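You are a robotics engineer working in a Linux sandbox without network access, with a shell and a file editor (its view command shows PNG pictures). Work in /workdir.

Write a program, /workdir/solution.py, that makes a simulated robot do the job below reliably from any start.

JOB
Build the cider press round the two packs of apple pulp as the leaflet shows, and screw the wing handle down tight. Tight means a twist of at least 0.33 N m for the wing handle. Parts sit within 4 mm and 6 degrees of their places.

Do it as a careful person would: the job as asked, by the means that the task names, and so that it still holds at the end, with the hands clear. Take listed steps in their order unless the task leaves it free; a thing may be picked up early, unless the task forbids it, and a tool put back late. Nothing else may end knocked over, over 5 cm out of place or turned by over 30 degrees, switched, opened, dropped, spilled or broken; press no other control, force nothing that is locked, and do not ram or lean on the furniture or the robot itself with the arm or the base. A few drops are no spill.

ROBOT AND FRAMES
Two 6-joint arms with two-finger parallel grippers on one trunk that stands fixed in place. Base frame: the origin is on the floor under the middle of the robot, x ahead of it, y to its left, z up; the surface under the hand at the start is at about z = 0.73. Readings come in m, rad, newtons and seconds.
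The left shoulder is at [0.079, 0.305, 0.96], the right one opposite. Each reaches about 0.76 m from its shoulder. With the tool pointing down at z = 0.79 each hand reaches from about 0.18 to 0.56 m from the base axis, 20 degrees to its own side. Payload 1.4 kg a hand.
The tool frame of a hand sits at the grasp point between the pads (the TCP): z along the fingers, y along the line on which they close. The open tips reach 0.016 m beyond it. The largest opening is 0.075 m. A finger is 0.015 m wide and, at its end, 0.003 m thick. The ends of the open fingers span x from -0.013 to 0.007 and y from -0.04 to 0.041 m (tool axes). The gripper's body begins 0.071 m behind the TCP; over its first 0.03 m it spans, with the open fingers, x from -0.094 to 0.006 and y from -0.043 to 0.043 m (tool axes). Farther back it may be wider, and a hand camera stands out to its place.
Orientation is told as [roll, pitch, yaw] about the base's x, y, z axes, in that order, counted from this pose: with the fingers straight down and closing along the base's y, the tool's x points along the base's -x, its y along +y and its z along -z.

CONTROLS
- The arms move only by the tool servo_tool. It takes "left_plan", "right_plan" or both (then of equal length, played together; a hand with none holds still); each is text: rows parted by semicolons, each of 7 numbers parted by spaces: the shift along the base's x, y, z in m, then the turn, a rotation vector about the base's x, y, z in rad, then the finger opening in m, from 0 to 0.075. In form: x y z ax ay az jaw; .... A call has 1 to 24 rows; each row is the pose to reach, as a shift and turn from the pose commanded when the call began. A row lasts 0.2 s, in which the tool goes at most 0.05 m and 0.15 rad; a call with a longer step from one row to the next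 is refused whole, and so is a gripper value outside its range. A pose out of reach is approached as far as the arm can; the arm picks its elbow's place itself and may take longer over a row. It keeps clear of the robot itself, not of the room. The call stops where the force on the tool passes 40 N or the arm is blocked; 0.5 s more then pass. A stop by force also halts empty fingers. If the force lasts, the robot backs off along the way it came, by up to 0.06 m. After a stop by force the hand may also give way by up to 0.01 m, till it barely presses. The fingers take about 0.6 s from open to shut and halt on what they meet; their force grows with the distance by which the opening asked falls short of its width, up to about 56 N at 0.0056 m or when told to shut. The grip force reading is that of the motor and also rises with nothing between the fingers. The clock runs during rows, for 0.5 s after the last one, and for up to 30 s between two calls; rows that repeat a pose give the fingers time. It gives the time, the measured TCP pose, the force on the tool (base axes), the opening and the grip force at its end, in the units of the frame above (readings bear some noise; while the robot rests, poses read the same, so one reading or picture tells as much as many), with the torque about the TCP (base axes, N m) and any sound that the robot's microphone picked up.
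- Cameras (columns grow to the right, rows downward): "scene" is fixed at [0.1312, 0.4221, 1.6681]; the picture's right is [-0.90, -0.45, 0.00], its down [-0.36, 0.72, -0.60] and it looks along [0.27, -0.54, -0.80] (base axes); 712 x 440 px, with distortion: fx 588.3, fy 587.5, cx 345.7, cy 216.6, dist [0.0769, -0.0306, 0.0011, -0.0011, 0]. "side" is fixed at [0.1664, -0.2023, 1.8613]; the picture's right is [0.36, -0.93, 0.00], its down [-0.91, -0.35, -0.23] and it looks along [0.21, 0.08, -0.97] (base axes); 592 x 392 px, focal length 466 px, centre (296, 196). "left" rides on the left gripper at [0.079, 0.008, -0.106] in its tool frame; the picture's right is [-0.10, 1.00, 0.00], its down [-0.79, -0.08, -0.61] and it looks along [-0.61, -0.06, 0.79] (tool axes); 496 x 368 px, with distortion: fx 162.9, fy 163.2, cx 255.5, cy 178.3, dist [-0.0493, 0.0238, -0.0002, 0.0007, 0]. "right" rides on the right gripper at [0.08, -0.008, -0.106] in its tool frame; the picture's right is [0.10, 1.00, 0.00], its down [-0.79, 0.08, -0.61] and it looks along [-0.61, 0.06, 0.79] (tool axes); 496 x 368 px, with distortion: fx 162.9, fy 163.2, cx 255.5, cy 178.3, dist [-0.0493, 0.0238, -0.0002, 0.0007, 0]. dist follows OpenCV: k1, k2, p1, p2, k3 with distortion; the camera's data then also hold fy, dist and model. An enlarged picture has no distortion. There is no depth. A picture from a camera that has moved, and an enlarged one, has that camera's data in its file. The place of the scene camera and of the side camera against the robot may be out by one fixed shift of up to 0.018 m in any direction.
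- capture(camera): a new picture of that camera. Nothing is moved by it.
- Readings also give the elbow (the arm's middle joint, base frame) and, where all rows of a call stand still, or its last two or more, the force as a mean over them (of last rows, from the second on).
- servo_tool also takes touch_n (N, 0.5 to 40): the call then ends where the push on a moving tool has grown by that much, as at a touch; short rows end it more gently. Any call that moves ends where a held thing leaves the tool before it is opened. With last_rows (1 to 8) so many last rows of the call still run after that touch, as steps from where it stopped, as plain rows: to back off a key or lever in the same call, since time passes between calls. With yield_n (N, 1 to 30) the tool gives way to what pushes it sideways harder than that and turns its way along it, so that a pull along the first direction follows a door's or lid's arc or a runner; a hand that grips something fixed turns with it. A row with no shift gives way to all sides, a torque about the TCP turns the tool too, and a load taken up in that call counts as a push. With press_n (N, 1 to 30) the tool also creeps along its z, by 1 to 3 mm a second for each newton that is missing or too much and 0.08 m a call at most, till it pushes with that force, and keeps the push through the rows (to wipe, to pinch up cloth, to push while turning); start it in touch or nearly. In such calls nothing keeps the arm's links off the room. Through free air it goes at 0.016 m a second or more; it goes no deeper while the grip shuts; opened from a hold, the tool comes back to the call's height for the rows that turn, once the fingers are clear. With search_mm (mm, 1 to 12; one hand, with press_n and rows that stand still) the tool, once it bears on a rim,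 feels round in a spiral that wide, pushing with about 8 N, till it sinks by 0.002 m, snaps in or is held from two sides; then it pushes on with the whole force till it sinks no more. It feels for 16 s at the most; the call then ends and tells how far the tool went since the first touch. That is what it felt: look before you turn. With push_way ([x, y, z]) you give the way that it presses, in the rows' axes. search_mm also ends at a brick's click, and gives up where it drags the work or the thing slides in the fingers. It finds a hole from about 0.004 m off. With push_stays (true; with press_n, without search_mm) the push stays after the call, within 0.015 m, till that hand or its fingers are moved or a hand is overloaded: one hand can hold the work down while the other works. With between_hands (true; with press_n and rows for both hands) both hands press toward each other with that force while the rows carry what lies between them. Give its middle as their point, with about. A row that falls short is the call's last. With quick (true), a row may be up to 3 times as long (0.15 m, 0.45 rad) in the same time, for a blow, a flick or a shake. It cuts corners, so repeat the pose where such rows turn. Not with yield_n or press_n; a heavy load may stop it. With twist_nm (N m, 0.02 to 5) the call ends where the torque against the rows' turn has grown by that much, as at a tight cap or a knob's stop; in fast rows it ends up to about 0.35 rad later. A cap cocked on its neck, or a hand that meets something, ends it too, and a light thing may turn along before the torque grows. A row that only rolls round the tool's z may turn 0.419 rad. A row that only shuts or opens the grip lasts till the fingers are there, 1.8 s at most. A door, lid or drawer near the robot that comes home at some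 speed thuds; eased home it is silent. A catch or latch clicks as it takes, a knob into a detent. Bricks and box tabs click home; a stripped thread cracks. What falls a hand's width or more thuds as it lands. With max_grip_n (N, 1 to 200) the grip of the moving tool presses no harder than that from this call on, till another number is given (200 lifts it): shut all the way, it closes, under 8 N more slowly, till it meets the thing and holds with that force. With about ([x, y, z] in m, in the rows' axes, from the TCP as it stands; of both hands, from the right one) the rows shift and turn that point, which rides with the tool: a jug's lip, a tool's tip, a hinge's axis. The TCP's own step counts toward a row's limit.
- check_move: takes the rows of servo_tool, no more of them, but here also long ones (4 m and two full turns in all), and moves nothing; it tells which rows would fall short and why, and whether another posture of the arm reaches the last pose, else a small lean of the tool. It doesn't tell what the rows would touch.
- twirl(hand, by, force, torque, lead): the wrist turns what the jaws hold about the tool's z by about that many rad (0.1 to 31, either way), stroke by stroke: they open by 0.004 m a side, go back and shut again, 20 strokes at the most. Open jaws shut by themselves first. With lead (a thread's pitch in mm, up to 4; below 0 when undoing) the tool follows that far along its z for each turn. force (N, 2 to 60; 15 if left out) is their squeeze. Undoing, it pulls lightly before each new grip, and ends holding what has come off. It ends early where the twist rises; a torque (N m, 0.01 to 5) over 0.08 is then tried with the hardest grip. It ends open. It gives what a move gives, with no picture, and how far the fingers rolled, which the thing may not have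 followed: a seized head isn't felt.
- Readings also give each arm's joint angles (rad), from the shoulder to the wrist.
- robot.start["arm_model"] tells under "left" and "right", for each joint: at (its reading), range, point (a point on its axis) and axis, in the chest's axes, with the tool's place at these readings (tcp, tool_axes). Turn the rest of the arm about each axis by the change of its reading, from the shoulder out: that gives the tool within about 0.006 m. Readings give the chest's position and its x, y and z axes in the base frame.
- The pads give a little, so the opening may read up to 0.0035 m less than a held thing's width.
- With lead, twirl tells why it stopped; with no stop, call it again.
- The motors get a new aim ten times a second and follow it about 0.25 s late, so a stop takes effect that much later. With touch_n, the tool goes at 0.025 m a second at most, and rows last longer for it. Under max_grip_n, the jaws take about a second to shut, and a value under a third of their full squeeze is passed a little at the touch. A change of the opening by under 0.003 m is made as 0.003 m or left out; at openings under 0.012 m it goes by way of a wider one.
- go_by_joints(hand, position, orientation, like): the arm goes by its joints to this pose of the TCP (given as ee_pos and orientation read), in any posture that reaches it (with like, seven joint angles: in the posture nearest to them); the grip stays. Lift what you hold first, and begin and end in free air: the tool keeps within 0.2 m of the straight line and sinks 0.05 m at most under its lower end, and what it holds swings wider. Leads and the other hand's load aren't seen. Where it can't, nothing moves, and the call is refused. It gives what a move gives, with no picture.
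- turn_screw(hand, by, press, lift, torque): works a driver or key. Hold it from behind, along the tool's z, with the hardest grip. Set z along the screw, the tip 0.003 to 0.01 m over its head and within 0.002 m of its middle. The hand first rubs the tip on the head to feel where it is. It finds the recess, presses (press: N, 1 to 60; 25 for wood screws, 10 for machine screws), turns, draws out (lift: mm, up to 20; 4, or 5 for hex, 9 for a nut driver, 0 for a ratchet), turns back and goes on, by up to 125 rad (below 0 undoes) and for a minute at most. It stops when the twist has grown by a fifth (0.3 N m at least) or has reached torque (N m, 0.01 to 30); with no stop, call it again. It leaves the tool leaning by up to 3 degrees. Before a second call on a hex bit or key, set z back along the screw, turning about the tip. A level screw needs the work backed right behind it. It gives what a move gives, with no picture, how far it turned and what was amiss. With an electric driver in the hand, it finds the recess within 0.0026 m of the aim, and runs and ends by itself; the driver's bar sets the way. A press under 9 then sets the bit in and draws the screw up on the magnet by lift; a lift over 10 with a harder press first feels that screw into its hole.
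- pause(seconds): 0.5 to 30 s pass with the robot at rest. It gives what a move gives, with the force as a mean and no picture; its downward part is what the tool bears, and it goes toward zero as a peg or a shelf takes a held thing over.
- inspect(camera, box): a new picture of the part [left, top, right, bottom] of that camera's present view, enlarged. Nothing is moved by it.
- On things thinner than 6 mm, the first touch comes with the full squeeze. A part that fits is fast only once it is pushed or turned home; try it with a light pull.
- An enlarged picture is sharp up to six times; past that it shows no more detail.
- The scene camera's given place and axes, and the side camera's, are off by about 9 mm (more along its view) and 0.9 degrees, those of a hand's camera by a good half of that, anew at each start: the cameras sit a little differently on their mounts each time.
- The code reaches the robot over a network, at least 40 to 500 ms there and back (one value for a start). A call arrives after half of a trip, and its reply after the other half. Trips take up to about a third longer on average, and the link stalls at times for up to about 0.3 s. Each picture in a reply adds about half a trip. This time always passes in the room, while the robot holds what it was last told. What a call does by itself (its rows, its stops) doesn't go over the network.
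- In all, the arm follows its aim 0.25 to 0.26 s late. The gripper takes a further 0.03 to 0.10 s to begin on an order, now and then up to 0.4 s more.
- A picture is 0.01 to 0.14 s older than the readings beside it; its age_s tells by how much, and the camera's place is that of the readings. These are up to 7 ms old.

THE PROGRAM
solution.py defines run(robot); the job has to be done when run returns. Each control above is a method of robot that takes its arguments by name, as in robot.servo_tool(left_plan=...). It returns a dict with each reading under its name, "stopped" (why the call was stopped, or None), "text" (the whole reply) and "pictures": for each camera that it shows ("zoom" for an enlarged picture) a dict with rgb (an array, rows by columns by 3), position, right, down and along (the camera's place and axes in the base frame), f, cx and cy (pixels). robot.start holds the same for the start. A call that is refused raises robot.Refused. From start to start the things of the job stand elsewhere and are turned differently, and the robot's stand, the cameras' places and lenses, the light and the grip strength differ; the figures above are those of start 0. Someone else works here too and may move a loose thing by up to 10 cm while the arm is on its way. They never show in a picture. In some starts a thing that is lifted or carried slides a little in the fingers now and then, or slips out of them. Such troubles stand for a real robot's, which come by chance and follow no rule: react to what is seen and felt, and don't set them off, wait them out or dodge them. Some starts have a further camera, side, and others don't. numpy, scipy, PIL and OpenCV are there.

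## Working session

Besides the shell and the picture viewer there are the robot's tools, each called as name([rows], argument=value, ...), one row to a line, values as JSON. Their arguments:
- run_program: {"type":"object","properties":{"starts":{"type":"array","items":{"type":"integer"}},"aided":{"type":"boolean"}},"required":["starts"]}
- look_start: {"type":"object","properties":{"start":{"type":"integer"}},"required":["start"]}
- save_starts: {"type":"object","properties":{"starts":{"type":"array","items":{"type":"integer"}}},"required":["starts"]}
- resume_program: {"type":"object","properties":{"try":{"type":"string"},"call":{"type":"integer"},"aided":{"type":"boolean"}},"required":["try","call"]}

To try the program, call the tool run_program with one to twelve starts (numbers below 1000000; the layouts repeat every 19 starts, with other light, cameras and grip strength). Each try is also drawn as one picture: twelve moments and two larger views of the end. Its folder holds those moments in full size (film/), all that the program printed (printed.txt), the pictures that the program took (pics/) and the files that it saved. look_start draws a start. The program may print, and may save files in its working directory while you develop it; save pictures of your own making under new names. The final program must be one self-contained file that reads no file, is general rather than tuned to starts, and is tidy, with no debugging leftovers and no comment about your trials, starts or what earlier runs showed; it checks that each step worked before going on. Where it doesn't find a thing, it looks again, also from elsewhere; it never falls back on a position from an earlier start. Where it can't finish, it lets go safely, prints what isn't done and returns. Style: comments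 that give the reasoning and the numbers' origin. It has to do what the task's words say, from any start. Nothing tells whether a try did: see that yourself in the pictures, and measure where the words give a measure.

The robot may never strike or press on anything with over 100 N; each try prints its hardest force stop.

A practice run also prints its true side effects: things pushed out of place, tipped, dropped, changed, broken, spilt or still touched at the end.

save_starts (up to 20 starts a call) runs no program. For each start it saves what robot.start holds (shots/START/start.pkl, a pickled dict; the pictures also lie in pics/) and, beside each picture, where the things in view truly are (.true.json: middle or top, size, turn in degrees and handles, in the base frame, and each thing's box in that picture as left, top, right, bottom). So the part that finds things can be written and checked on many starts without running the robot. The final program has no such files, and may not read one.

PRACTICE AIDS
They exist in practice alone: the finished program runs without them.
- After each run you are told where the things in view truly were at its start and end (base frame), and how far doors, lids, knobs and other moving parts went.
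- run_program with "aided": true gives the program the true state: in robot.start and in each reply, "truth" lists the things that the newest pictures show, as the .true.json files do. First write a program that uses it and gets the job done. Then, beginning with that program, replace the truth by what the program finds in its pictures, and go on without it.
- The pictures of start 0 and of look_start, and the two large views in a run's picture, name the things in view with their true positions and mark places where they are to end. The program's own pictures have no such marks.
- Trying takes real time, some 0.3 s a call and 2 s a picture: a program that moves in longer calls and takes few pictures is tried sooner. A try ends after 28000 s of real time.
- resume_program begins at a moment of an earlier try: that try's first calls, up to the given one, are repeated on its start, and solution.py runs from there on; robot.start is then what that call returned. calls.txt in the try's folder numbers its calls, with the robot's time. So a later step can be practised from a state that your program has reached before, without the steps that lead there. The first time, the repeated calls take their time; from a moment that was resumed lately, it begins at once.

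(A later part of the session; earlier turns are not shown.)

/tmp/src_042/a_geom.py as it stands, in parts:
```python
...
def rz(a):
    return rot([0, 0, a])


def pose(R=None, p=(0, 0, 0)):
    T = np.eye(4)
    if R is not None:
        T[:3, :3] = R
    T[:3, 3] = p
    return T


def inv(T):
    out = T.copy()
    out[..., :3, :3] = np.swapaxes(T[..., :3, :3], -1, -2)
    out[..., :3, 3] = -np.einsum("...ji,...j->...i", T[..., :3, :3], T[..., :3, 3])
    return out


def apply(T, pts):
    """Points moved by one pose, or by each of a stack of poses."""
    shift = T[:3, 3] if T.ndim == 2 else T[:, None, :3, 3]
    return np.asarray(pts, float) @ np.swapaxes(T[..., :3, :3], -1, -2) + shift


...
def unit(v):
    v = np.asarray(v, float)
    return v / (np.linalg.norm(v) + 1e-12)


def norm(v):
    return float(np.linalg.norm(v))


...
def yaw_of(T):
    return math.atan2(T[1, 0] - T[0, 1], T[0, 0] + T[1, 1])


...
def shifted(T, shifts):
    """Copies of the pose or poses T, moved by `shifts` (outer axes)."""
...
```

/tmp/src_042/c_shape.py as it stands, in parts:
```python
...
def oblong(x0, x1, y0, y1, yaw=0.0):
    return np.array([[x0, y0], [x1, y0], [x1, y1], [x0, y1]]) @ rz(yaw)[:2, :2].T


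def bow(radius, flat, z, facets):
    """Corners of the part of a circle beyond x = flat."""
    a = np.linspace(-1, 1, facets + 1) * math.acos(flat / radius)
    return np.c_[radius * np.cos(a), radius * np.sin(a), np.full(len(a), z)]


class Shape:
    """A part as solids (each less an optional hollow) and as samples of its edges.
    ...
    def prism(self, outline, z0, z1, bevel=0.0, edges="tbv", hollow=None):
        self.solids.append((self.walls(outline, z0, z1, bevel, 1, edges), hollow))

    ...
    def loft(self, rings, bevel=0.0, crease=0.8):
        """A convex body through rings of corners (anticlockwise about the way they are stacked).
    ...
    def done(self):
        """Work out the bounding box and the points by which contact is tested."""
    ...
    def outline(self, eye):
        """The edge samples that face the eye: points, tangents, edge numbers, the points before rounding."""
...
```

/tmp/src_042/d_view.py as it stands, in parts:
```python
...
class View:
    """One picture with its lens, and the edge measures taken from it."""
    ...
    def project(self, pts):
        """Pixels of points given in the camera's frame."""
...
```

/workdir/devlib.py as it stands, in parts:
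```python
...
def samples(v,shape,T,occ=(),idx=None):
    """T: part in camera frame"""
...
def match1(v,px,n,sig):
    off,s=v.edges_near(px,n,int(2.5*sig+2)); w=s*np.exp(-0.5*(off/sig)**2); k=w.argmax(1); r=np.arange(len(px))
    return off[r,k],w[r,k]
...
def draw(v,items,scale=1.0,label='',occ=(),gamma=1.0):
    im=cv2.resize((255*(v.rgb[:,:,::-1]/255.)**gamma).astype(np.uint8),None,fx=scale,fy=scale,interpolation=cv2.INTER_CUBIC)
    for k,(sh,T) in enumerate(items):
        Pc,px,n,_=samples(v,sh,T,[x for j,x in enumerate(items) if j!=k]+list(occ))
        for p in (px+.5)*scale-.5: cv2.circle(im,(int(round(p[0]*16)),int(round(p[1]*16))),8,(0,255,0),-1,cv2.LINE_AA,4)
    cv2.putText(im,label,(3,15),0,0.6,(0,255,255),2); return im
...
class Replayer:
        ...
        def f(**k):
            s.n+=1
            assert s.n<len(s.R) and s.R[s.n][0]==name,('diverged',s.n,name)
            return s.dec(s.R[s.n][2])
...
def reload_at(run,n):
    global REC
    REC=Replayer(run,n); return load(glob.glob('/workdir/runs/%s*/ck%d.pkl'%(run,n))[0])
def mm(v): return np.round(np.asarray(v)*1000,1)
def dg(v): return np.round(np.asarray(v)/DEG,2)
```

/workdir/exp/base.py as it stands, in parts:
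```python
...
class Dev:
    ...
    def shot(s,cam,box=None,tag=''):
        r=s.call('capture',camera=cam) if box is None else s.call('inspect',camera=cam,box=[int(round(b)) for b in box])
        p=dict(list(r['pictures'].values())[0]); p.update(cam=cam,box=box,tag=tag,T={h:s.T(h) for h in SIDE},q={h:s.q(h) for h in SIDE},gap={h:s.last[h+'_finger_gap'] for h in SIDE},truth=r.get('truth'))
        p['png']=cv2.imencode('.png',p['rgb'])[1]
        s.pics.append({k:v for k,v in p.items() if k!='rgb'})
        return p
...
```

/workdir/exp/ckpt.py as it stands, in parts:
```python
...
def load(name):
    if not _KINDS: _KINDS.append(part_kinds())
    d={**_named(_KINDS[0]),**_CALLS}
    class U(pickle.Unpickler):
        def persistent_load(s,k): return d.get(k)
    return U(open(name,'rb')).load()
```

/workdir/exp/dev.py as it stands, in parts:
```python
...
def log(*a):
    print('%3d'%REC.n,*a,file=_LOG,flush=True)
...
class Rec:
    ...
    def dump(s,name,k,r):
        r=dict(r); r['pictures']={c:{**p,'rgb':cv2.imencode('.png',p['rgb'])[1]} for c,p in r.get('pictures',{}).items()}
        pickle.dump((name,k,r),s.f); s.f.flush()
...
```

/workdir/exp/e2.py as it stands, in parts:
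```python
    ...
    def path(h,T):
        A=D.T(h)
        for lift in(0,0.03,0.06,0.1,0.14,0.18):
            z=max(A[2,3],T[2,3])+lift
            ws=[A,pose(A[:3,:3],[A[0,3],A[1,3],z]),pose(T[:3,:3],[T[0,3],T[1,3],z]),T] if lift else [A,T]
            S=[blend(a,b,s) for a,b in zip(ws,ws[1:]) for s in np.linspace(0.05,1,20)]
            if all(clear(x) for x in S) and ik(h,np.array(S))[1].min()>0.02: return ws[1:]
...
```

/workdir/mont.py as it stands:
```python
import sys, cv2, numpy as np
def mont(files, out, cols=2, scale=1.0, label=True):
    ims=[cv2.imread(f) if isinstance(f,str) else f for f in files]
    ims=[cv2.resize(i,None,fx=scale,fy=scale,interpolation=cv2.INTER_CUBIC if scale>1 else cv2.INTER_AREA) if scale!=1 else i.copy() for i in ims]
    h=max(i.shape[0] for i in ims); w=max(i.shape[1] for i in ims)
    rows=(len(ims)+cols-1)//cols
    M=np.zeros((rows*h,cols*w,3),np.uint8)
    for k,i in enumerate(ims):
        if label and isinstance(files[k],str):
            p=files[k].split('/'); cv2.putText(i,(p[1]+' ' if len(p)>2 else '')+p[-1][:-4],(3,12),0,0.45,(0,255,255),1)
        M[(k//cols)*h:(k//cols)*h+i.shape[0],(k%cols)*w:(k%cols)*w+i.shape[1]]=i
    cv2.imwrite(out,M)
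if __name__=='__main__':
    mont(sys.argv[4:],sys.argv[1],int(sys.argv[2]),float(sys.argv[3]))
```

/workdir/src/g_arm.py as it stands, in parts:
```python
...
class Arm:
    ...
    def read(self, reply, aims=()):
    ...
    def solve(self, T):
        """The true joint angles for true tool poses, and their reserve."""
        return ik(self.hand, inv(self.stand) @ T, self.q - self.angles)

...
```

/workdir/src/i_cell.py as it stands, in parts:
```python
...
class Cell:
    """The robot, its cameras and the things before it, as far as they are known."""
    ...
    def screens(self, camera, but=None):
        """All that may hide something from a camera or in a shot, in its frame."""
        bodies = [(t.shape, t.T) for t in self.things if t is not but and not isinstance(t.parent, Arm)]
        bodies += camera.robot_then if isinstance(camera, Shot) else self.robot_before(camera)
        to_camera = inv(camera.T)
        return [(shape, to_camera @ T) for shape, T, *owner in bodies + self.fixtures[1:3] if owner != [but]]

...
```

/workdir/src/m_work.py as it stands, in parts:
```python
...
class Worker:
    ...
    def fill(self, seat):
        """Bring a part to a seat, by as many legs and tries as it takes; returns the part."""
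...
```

```bash
cd /workdir; sed -n 6,91p devlib.py; python3 mont.py /tmp/m.png 2 1 runs/043_start85/ov/0448.jpg runs/043_start85/ov/0449.jpg runs/043_start86/ov/0492.jpg runs/043_start85/ov/0482.jpg
```

```text
def loadpics(run):
    log,pics=pickle.load(open(glob.glob(f'/workdir/runs/{run}*/log.pkl')[0],'rb'))
    for p in pics: p['rgb']=cv2.imdecode(p['png'],1)
    return log,pics
def samples(v,shape,T,occ=(),idx=None):
    """T: part in camera frame"""
    eye=inv(T)[:3,3]; P,Dn,ids,sharp=shape.outline(eye)
    Pc=apply(T,P); px=v.project(Pc); t=v.project(Pc+1e-4*Dn@T[:3,:3].T)-px; L=np.linalg.norm(t,axis=1)
    n=(t/(L[:,None]+1e-12))[:,::-1]*[-1,1]
    if idx is None:
        Ps=apply(T,sharp); dist=np.linalg.norm(Ps,axis=1)
        ok=v.inside(px)&(Pc[:,2]>0.02)&(L>0.25e-4*v.focal[0]/Pc[:,2])
        for sh,To in [(shape,T)]+list(occ):
            Ti=inv(To); ok&=sh.depth(Ti[:3,3],(Ps/dist[:,None])@Ti[:3,:3].T,0.0006)>dist-0.0012
        idx=np.nonzero(ok)[0]
    return Pc[idx],px[idx],n[idx],idx
def jac(v,Pc,c):
    px=v.project(Pc); J=[]
    for k in range(6):
        e=np.eye(3)[k%3]*1e-6
        J.append((v.project(Pc+(e if k<3 else np.cross(e,Pc-c)))-px)/1e-6)
    return np.stack(J,-1)
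def bump(T,d,c): return shifted(turned(T,d[3:],c),d[:3])
def match1(v,px,n,sig):
    off,s=v.edges_near(px,n,int(2.5*sig+2)); w=s*np.exp(-0.5*(off/sig)**2); k=w.argmax(1); r=np.arange(len(px))
    return off[r,k],w[r,k]
def refine(v,shape,T,sigs=(6,4,3,2,1.5,1.2,1.2),occ=(),prior=(0.02,0.2)):
    for sig in sigs:
        Pc,px,n,_=samples(v,shape,T,occ)
        if len(px)<10: return T,0
        c=Pc.mean(0); J=np.einsum('nij,ni->nj',jac(v,Pc,c),n); r,w=match1(v,px,n,sig)
        T=bump(T,np.linalg.solve(J.T@(J*w[:,None])/sig**2+np.diag(np.repeat(prior,3)**-2.),J.T@(w*r)/sig**2),c)
    return T,w.mean()
def draw(v,items,scale=1.0,label='',occ=(),gamma=1.0):
    im=cv2.resize((255*(v.rgb[:,:,::-1]/255.)**gamma).astype(np.uint8),None,fx=scale,fy=scale,interpolation=cv2.INTER_CUBIC)
    for k,(sh,T) in enumerate(items):
        Pc,px,n,_=samples(v,sh,T,[x for j,x in enumerate(items) if j!=k]+list(occ))
        for p in (px+.5)*scale-.5: cv2.circle(im,(int(round(p[0]*16)),int(round(p[1]*16))),8,(0,255,0),-1,cv2.LINE_AA,4)
    cv2.putText(im,label,(3,15),0,0.6,(0,255,255),2); return im
def rectify(v,T,o,a,b,ext,res=0.0002,grid=0.01,gamma=0.7):
    """T part in camera; plane o+s*a+t*b; ext=(s0,s1,t0,t1); t upward in picture"""
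    s=np.arange(ext[0],ext[1],res); t=np.arange(ext[3],ext[2],-res); S,Tt=np.meshgrid(s,t)
    P=np.array(o)+S[...,None]*np.array(a)+Tt[...,None]*np.array(b)
    im=cv2.remap(v.rgb[:,:,::-1].copy(),v.project(apply(T,P)).astype(np.float32),None,cv2.INTER_CUBIC)
    im=(255*(im/255.)**gamma).astype(np.uint8); ov=im.copy()
    for g in np.arange(np.ceil(ext[0]/grid),ext[1]/grid):
        x=int(round((g*grid-ext[0])/res)); cv2.line(ov,(x,0),(x,9999),(255,255,0),1); cv2.putText(im,'%d'%round(g*grid*1000),(x+1,10),0,0.35,(255,255,255))
    for g in np.arange(np.ceil(ext[2]/grid),ext[3]/grid):
        y=int(round((ext[3]-g*grid)/res)); cv2.line(ov,(0,y),(9999,y),(255,255,0),1); cv2.putText(im,'%d'%round(g*grid*1000),(1,y-1),0,0.35,(255,255,255))
    return cv2.addWeighted(im,0.7,ov,0.3,0)
def truth(s):
    d={}
    for f in glob.glob(f'/workdir/shots/{s}/pics/*.true.json'):
        for t in json.load(open(f))['things']: d[(t['name'],tuple(t['centre']))]=t
    return list(d.values())
def true_pan(s):
    t=[t for t in truth(s) if 'pan' in t['name']][0]; a=(t['yaw']+90)*DEG
    return pose(rz(a),[*t['centre'][:2],0.73])@pose(None,[0.0125,0,0])
def recs(run):
    f=open(glob.glob(f'/workdir/runs/{run}*/rec.pkl')[0],'rb'); out=[]
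    while True:
        try: out.append(pickle.load(f))
        except EOFError: return out
def recview(R,n):
    p=dict(next(iter(R[n][2]['pictures'].values()))); p['rgb']=cv2.imdecode(p['rgb'],1); return View(p)
def fitparams(make,P,free,obs,sigs=(3,2,1.5,1.2,1.2),prior=0.003):
    """make(P)->Shape ; obs=[[view,X,occluders]]; poses are refined too. Samples are matched by nearest point when counts differ."""
    from scipy.spatial import cKDTree
    P=dict(P); P0=dict(P)
    for sig in sigs:
        sh=make(P); shs=[make({**P,k:P[k]+2e-5}) for k in free]; m=len(free)
        A=np.eye(m)/prior**2; b=-np.array([P[k]-P0[k] for k in free])/prior**2; keep=[]
        for o in obs:
            v,X,occ=o; Pc,px,n,idx=samples(v,sh,X,occ)
            if len(px)<10: continue
            c=Pc.mean(0); J=np.einsum('nij,ni->nj',jac(v,Pc,c),n); r,w=match1(v,px,n,sig); w=w/sig**2/5
            eye=inv(X)[:3,3]; K=[]
            for s2 in shs:
                Q=apply(X,s2.outline(eye)[0]); d,j=cKDTree(Q).query(Pc); K.append(np.where(d<2e-4,((v.project(Q[j])-px)*n).sum(1)/2e-5,0))
            K=np.array(K).T; H=J.T@(J*w[:,None])+np.diag(np.repeat([.01,.1],3)**-2.); B=J.T@(K*w[:,None]); g=J.T@(w*r); Hi=np.linalg.inv(H)
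            A+=K.T@(K*w[:,None])-B.T@Hi@B; b+=K.T@(w*r)-B.T@Hi@g; keep.append((o,Hi,B,g,c,(w*sig**2*5).mean()))
        d=np.linalg.solve(A,b)
        for k,x in zip(free,d): P[k]+=x
        for o,Hi,B,g,c,_ in keep: o[1]=bump(o[1],Hi@(g-B@d),c)
    sd=np.sqrt(np.diag(np.linalg.inv(A)))
    print(' '.join('%s=%.1f(%.1f)'%(k,P[k]*1000,s*1000) for k,s in zip(free,sd)),'q %.3f'%np.mean([k[-1] for k in keep])); return P
```

View /tmp/m.png

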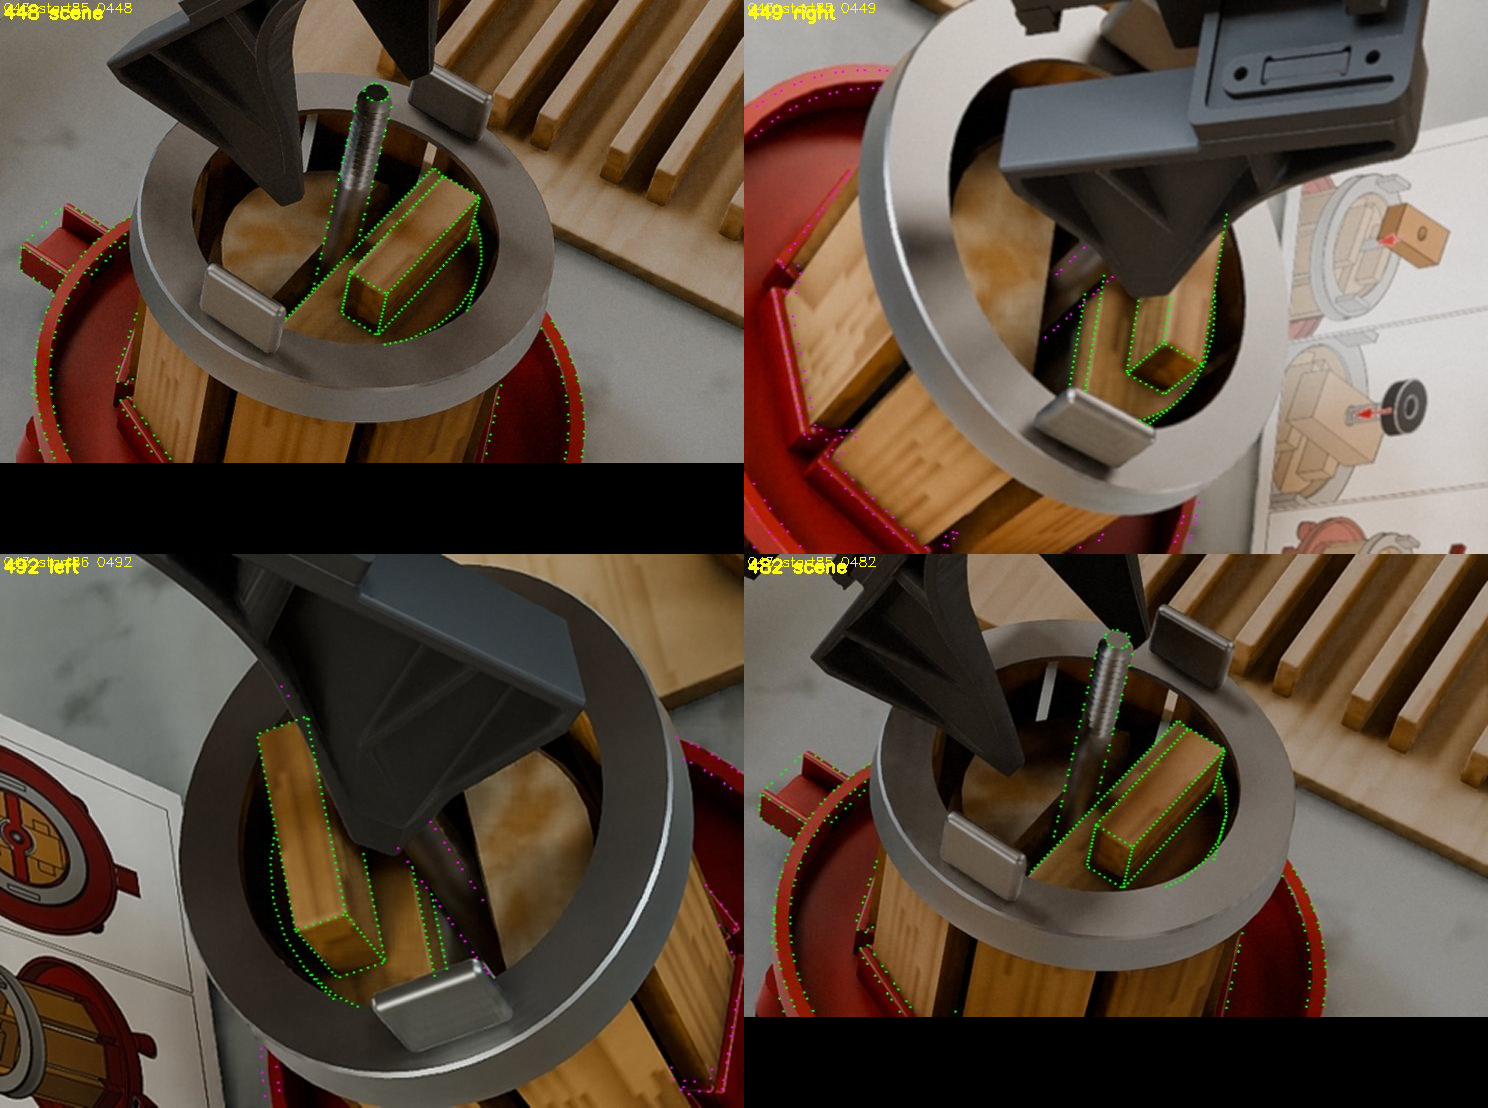

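```bash
cd /workdir; cat src/d_view.py | sed -n 1,30p; sed -n 1,141p src/h_sight.py; sed -n 1,5p devlib.py
```

```text
# ------------------------------------------------------------------ pictures
def colour_of(rgb):
    """Brightness and two colour differences, the latter stressed: shading and wood grain change mostly the first."""
    c = np.log(cv2.GaussianBlur(rgb.astype(np.float32), (0, 0), 0.7) + 60) * 1.35
    r, g, b = c[..., 0], c[..., 1], c[..., 2]
    return np.dstack([(r + g + b) / 3, 1.2 * (r - g), 1.2 * (g - b)])


def edge_field(colour):
    """Edge direction as a doubled-angle vector, near 1 long on clear edges; clutter averages out."""
    gx, gy = (cv2.Sobel(colour, cv2.CV_32F, *d, scale=1 / 8) for d in ((1, 0), (0, 1)))
    xx, xy, yy = (gx * gx).sum(2), (gx * gy).sum(2), (gy * gy).sum(2)
    level = xx + yy + 1.5 * cv2.GaussianBlur(xx + yy, (0, 0), 3) + 0.015 ** 2
    return np.dstack([xx - yy, 2 * xy]) / level[..., None]


class View:
    """One picture with its lens, and the edge measures taken from it."""

    def __init__(self, picture):
        self.rgb = np.ascontiguousarray(picture["rgb"])
        self.height, self.width = self.rgb.shape[:2]
        self.focal = np.array([picture["f"], picture.get("fy", picture["f"])], float)
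        self.centre = np.array([picture["cx"], picture["cy"]], float)
        self.dist = np.array(picture.get("dist", np.zeros(5)), float)
        self.corner = 1.2 * ((self.centre / self.focal) ** 2).sum()
        u, _, vt = np.linalg.svd(np.c_[picture["right"], picture["down"], picture["along"]])
        self.given = pose(u @ vt, picture["position"])
# --------------------------------------------------------------------- sight
class Camera(Frame):
    """A camera, fixed or on an arm. The task gives 9 mm and 0.9 degrees for the former, half for the latter."""

    def __init__(self, belief, name, picture, arm=None):
        self.name, self.lens = name, View(picture)
        if arm:
            super().__init__(belief, arm, inv(arm.reading) @ self.lens.given, spread6(4, 0.6))
        else:
            super().__init__(belief, None, self.lens.given, spread6([10, 10, 14], 0.9))

    def box_round(self, pts):
        """The part of the picture that holds the points, enlarged six times at the most; None if out of view."""
        pts = apply(inv(self.T), pts)
        px = self.lens.project(pts[pts[:, 2] > 0.02])
        size = np.array([self.lens.width, self.lens.height], float)
        if not self.lens.inside(px).any():
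            return None
        low, high = np.clip(px.min(0), 0, size), np.clip(px.max(0), 0, size)
        half = size / 2 * min(1, max(1 / 6, 1.12 * ((high - low) / size).max()))
        middle = np.clip((low + high) / 2, half, size - half)
        return [int(round(v)) for v in np.r_[middle - half, middle + half]]


class Shot(Frame):
    """A picture with the place that its camera had, which later findings still refine."""

    def __init__(self, camera, picture, robot_then):
        super().__init__(camera.belief, camera, np.eye(4), np.zeros(6))
        self.attach(None)
        self.name, self.view, self.robot_then = camera.name, View(picture), robot_then


def softened(info, X, middle):
    """What is left of a fit's information, as a factor. Lens and model leave about 0.1 mm and 0.05 degrees however
    many edges agree; and a size that is out by half a percent puts the thing that much farther off or nearer."""
    ray = np.r_[middle - inv(X)[:3, 3], np.zeros(3)]
    return np.linalg.inv(np.eye(6) + info @ (np.diag(spread6(0.1, 0.05) ** 2) + 0.005 ** 2 * np.outer(ray, ray)))


class Outline:
    """The edge samples of a shape at pose X (camera frame) that neither it nor `screens` hide."""

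    def __init__(self, lens, shape, X, screens=(), most=500):
        self.lens = lens
        points, tangents, stretch, sharp = shape.outline(inv(X)[:3, 3])
        pick = np.linspace(0, len(points) - 1, min(len(points), 2 * most)).astype(int)
        self.points, self.tangents = points[pick], tangents[pick]
        ends = apply(X, sharp[pick])
        ranges = np.linalg.norm(ends, axis=1)
        px, _, length = self.place(X)
        keep = lens.inside(px) & (ends[:, 2] > 0.02) & (length * ranges > 0.25 * lens.focal[0])
        for k, (screen, T) in enumerate([(shape, X), *screens]):
            if keep.any():
                rays = (ends[keep] / ranges[keep, None]) @ T[:3, :3]
                keep[keep] = screen.depth(inv(T)[:3, 3], rays, 0.0006) > ranges[keep] - (0.003 if k else 0.0012)
        self.points, self.tangents = self.points[keep], self.tangents[keep]
        self.count = int(keep.sum())
        self.scale = lens.focal[0] / np.maximum(ends[keep, 2], 0.02)
        _, index, members = np.unique(stretch[pick][keep], return_inverse=True, return_counts=True)
        # A stretch of edge counts as one measurement, and a short one as less.
        self.share = 1 / np.maximum(members[index], 4)

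    def place(self, X):
        """Pixels and normals of the samples at pose X, and how many pixels a metre along the edge makes."""
        px = self.lens.project(apply(X, self.points))
        along = (self.lens.project(apply(X, self.points + 1e-4 * self.tangents)) - px) / 1e-4
        length = np.linalg.norm(along, axis=1) + 1e-9
        return px, along[:, ::-1] * [-1, 1] / length[:, None], length

    def motion(self, X):
        """How the pixels move with a twist of the shape: [sample, 2, 6]."""
        px = self.lens.project(apply(X, self.points))
        moved = np.array([nudged(X, 1e-6 * twist) for twist in np.eye(6)])
        return np.moveaxis(self.lens.project(apply(moved, self.points)) - px, 0, 2) / 1e-6

    def error(self, rough):
        """Spread (px) of a stretch about the model, for a shape that is true to `rough` m."""
        return np.hypot(0.45, rough * self.scale)

    def promise(self, X, rough):
        """The information on the pose that a picture is likely to give, if half of the edges show."""
        J = np.einsum("nij,ni->nj", self.motion(X), self.place(X)[1])
        info = J.T @ (J * (0.5 * self.share / self.error(rough) ** 2)[:, None])
        return softened(info, X, self.points.mean(0)) @ info


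class Fit:
    """The pose of an outline that suits a picture best, from a start and held by a prior at X0."""

    def __init__(self, view, outline, X0, prior, rough, start, gates):
        firmness, error = np.linalg.inv(prior), outline.error(rough)
        X = nudged(X0, start)
        for gate in (*gates, 0, 0):
            gate = np.hypot(gate, np.hypot(0.9, error))
            px, normals, _ = outline.place(X)
            offsets, strengths = view.edges_near(px, normals, int(2.5 * gate.max() + 1))
            strengths = strengths * np.exp(-0.5 * (offsets / gate[:, None]) ** 2)
            best = np.arange(outline.count), strengths.argmax(1)
            miss, match = offsets[best], strengths[best]
            J = np.einsum("nij,ni->nj", outline.motion(X), normals)
            weights = match * outline.share / (gate ** 2 - 0.9 ** 2)
            self.pose, self.info, self.pull = X, J.T @ (J * weights[:, None]), J.T @ (weights * miss)
            away = twist_of(inv(X0) @ X)
            X = nudged(X, np.linalg.solve(self.info + firmness, self.pull - firmness @ away))
        soften = softened(self.info, X, outline.points.mean(0))
        self.info, self.pull, self.stretches = soften @ self.info, soften @ self.pull, outline.share.sum()
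        self.quality = float(match @ outline.share / self.stretches)
        self.surprise = float(away @ firmness @ away)
        self.merit = 3 * self.quality * min(self.stretches, 40) - self.surprise / 2


def match(view, outline, X0, prior, rough):
    """Fit an outline to a picture; where the prior leaves it more than a few pixels, try many starts."""
    px, normals, _ = outline.place(X0)
    motion = outline.motion(X0)
    across = np.einsum("nij,ni->nj", motion, normals)
    reach = math.sqrt(np.einsum("ni,ij,nj->n", across, prior, across).mean())
    fits = [Fit(view, outline, X0, prior, rough, np.zeros(6), [min(reach, 5), min(reach / 2, 2)])]
    if reach > 2:
        rng = np.random.default_rng(1)
        root = np.linalg.cholesky(prior)
        few = rng.permutation(outline.count)[:160]
        draws = 1.3 * rng.normal(size=(int(min(4000, 300 * reach)), 6))
        blur = min(8, 2 + int(reach / 4))
        while True:
            moved = px[few] + np.einsum("nij,hj->hni", motion[few] @ root, draws)
            scores = view.edge_score(moved, normals[few], blur).mean(1) - 0.002 * (draws ** 2).sum(1)
            draws = draws[np.argsort(-scores)[:25]]
            if blur <= 1:
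                break
            draws = np.vstack([draws, np.repeat(draws, 30, 0) + rng.normal(size=(750, 6)) * min(0.5, blur / reach)])
            blur = int(blur / 1.5)
        tried = [np.zeros(6)]
        for twist in draws @ root.T:
            if len(tried) < 5 and all(np.abs(across @ (twist - other)).mean() > 1.5 for other in tried):
                tried.append(twist)
                fits.append(Fit(view, outline, X0, prior, rough, twist, [3, 2, 1]))
    return max(fits, key=lambda fit: fit.merit)


import pickle,glob,json,sys,os
for _f in sorted(glob.glob('/workdir/src/*.py')): exec(compile(open(_f).read(),_f,'exec'))
exec(open('/workdir/exp/ckpt.py').read())
from mont import mont
np.set_printoptions(precision=4,suppress=True,linewidth=170)
```

```bash
cd /workdir; cat > /tmp/c1.py <<'E'
import sys,re; sys.path.insert(0,'/workdir')
import devlib
from devlib import *
OBS=[]
_t=Cell.track
def track(self,shot,thing):
    fit=_t(self,shot,thing)
    if fit and fit.good and thing.name=='plate' and fit.stretches>12:
        OBS.append(dict(view=shot.view,X=fit.pose,shotT=shot.T,name=shot.name,held=isinstance(thing.parent,Arm),T=thing.T,screens=[(s,T) for s,T in self.screens(shot,thing)],run=RUN))
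    return fit
Cell.track=track
for RUN in sys.argv[2:]:
    L=open('runs/043_start%s/log.txt'%RUN).read()
    for n in sorted(set(map(int,re.findall(r'(\d+) CHECKPOINT\n *\d+ PLAN plate',L)))):
        w,steps=reload_at('043_start'+RUN,n)
        try: w.fill(steps[0][0])
        except AssertionError as e: print(RUN,n,e)
        print(RUN,n,len(OBS),flush=True)
for o in OBS:
    o['view']=dict(rgb=cv2.imencode('.png',o['view'].rgb)[1],f=o['view'].focal[0],fy=o['view'].focal[1],cx=o['view'].centre[0],cy=o['view'].centre[1],dist=o['view'].dist,right=[1,0,0],down=[0,1,0],along=[0,0,1],position=[0,0,0])
pickle.dump(OBS,open(sys.argv[1],'wb'))
E
(timeout 560 python3 /tmp/c1.py /tmp/pl_a.pkl 79 81 83 85 > /tmp/a.txt 2>&1 &) ; timeout 560 python3 /tmp/c1.py /tmp/pl_b.pkl 80 84 86 87 2>&1 | tail -12; sleep 5; tail -12 /tmp/a.txt
```

```text
80 693 9
80 727 24
84 526 32
84 556 43
86 460 80
86 599 89
87 538 97
87 567 115
79 450 10
79 485 19
81 469 27
81 502 35
83 458 45
83 492 60
85 419 90
```

```bash
cd /workdir; sleep 20; cat > /tmp/c2.py <<'E'
import sys; sys.path.insert(0,'/workdir')
from devlib import *
from scipy.spatial import cKDTree
O=pickle.load(open('/tmp/pl_a.pkl','rb'))+pickle.load(open('/tmp/pl_b.pkl','rb'))
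for o in O:
    o['view']['rgb']=cv2.imdecode(o['view']['rgb'],1); o['view']=View(o['view'])
print(len(O))
def make(P):
    s=Shape()
    s.loft([bow(P['R'],P['flat'],z,12) for z in (0,P['t'])],P['b0'])
    s.prism(oblong(P['x0'],P['x1'],-P['hw'],P['hw']),P['t'],P['h'],P['b1'])
    return s.done()
P=dict(R=.0515,flat=.0078,t=.0132,x0=.0212,x1=.0368,hw=.0298,h=.037,b0=.0003,b1=.001); free=['R','flat','t','x0','x1','hw','h']
G=[o for o in O if not o['held']]
for o in G:
    T=o['shotT']@o['X']; z=0.738 if T[2,3]<0.8 else 0.8538
    if 0.725<T[2,3]<0.734: z=0.73
    o['dz']=T[2,3]-z; o['tilt']=T[2,0]
    # slide along the line of sight on to the known level
    m=apply(T,[.029,0,.02]); ray=unit(m-o['shotT'][:3,3]); m=m+ray*(z+.02-m[2])/ray[2]
    R=rz(yaw_of(T)); o['W']=pose(R,m-R@[.029,0,.02])
for nm in ('scene','side','left','right'):
    for hi in (0,1):
        g=[o for o in G if o['name']==nm and (o['W'][2,3]>.8)==hi]
        if g: print(nm,hi,len(g),'dz',mm(np.mean([o['dz'] for o in g])),mm(np.std([o['dz'] for o in g])),'tilt',dg(np.mean([o['tilt'] for o in g])),dg(np.std([o['tilt'] for o in g])))
P0=dict(P)
for sig in (2.5,2,1.5,1.2,1.2,1.2):
    sh=make(P); shs=[make({**P,k:P[k]+2e-5}) for k in free]; m=len(free)
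    A=np.eye(m)/.002**2; b=-np.array([P[k]-P0[k] for k in free])/.002**2; keep=[]
    for o in G:
        v=o['view']; X=inv(o['shotT'])@o['W']; Pc,px,n,idx=samples(v,sh,X,o['screens'])
        if len(px)<10: continue
        Js=[]
        for d in (shifted(o['W'],[1e-6,0,0]),shifted(o['W'],[0,1e-6,0]),o['W']@pose(rz(1e-6))):
            Js.append(((v.project(apply(inv(o['shotT'])@d@inv(X),Pc))-px)*n).sum(1)/1e-6)
        J=np.array(Js).T; r,w=match1(v,px,n,sig); w=w/sig**2/5; eye=inv(X)[:3,3]; K=[]
        for s2 in shs:
            Q=apply(X,s2.outline(eye)[0]); d,j=cKDTree(Q).query(Pc); K.append(np.where(d<2e-4,((v.project(Q[j])-px)*n).sum(1)/2e-5,0))
        K=np.array(K).T; H=J.T@(J*w[:,None])+np.eye(3)*1e2; B=J.T@(K*w[:,None]); g=J.T@(w*r); Hi=np.linalg.inv(H)
        A+=K.T@(K*w[:,None])-B.T@Hi@B; b+=K.T@(w*r)-B.T@Hi@g; keep.append((o,Hi,B,g,(w*sig**2*5).mean()))
    d=np.linalg.solve(A,b)
    for k,x in zip(free,d): P[k]+=x
    for o,Hi,B,g,_ in keep:
        e=Hi@(g-B@d); o['W']=shifted(o['W'],[e[0],e[1],0])@pose(rz(e[2]))
    print(' '.join('%s=%.2f(%.2f)'%(k,P[k]*1000,s*1000) for k,s in zip(free,np.sqrt(np.diag(np.linalg.inv(A))))),'q %.3f'%np.mean([k[-1] for k in keep]),flush=True)
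big=sorted([o for o in G if o['W'][2,3]<.8],key=lambda o:-o['view'].focal[0]/norm(o['X'][:3,3]))[:40:7]
for k,o in enumerate(big): cv2.imwrite('/tmp/pl%d.png'%k,draw(o['view'],[(make(P),inv(o['shotT'])@o['W'])],1.5,o['name'],o['screens'],0.8))
E
python3 /tmp/c2.py; python3 mont.py /tmp/m.png 2 1 /tmp/pl[0-3].png
```

```text
254
scene 0 15 dz 2.7 5.9 tilt 1.64 9.9
scene 1 20 dz -2.0 1.2 tilt 0.93 0.77
side 0 7 dz 1.2 4.8 tilt 1.86 14.33
side 1 7 dz -2.3 1.5 tilt 1.22 0.27
left 0 4 dz -1.2 0.4 tilt 1.48 1.19
left 1 14 dz -1.3 1.0 tilt 0.87 0.77
right 0 55 dz -1.0 2.8 tilt 3.8 10.3
right 1 15 dz -1.4 1.1 tilt 0.91 0.78
R=51.44(0.08) flat=7.74(0.11) t=13.00(0.05) x0=20.71(0.11) x1=36.19(0.11) hw=29.85(0.04) h=36.89(0.05) q 0.659
R=51.43(0.06) flat=7.72(0.09) t=12.94(0.04) x0=20.52(0.09) x1=36.02(0.09) hw=29.87(0.03) h=36.84(0.04) q 0.662
R=51.42(0.05) flat=7.72(0.07) t=12.95(0.03) x0=20.42(0.07) x1=35.97(0.07) hw=29.87(0.03) h=36.82(0.03) q 0.631
R=51.42(0.04) flat=7.73(0.06) t=12.96(0.02) x0=20.37(0.06) x1=35.96(0.06) hw=29.87(0.02) h=36.80(0.03) q 0.594
R=51.42(0.04) flat=7.73(0.06) t=12.97(0.02) x0=20.34(0.06) x1=35.95(0.06) hw=29.87(0.02) h=36.79(0.03) q 0.598
R=51.42(0.04) flat=7.74(0.06) t=12.98(0.02) x0=20.31(0.06) x1=35.95(0.06) hw=29.87(0.02) h=36.78(0.03) q 0.600
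```

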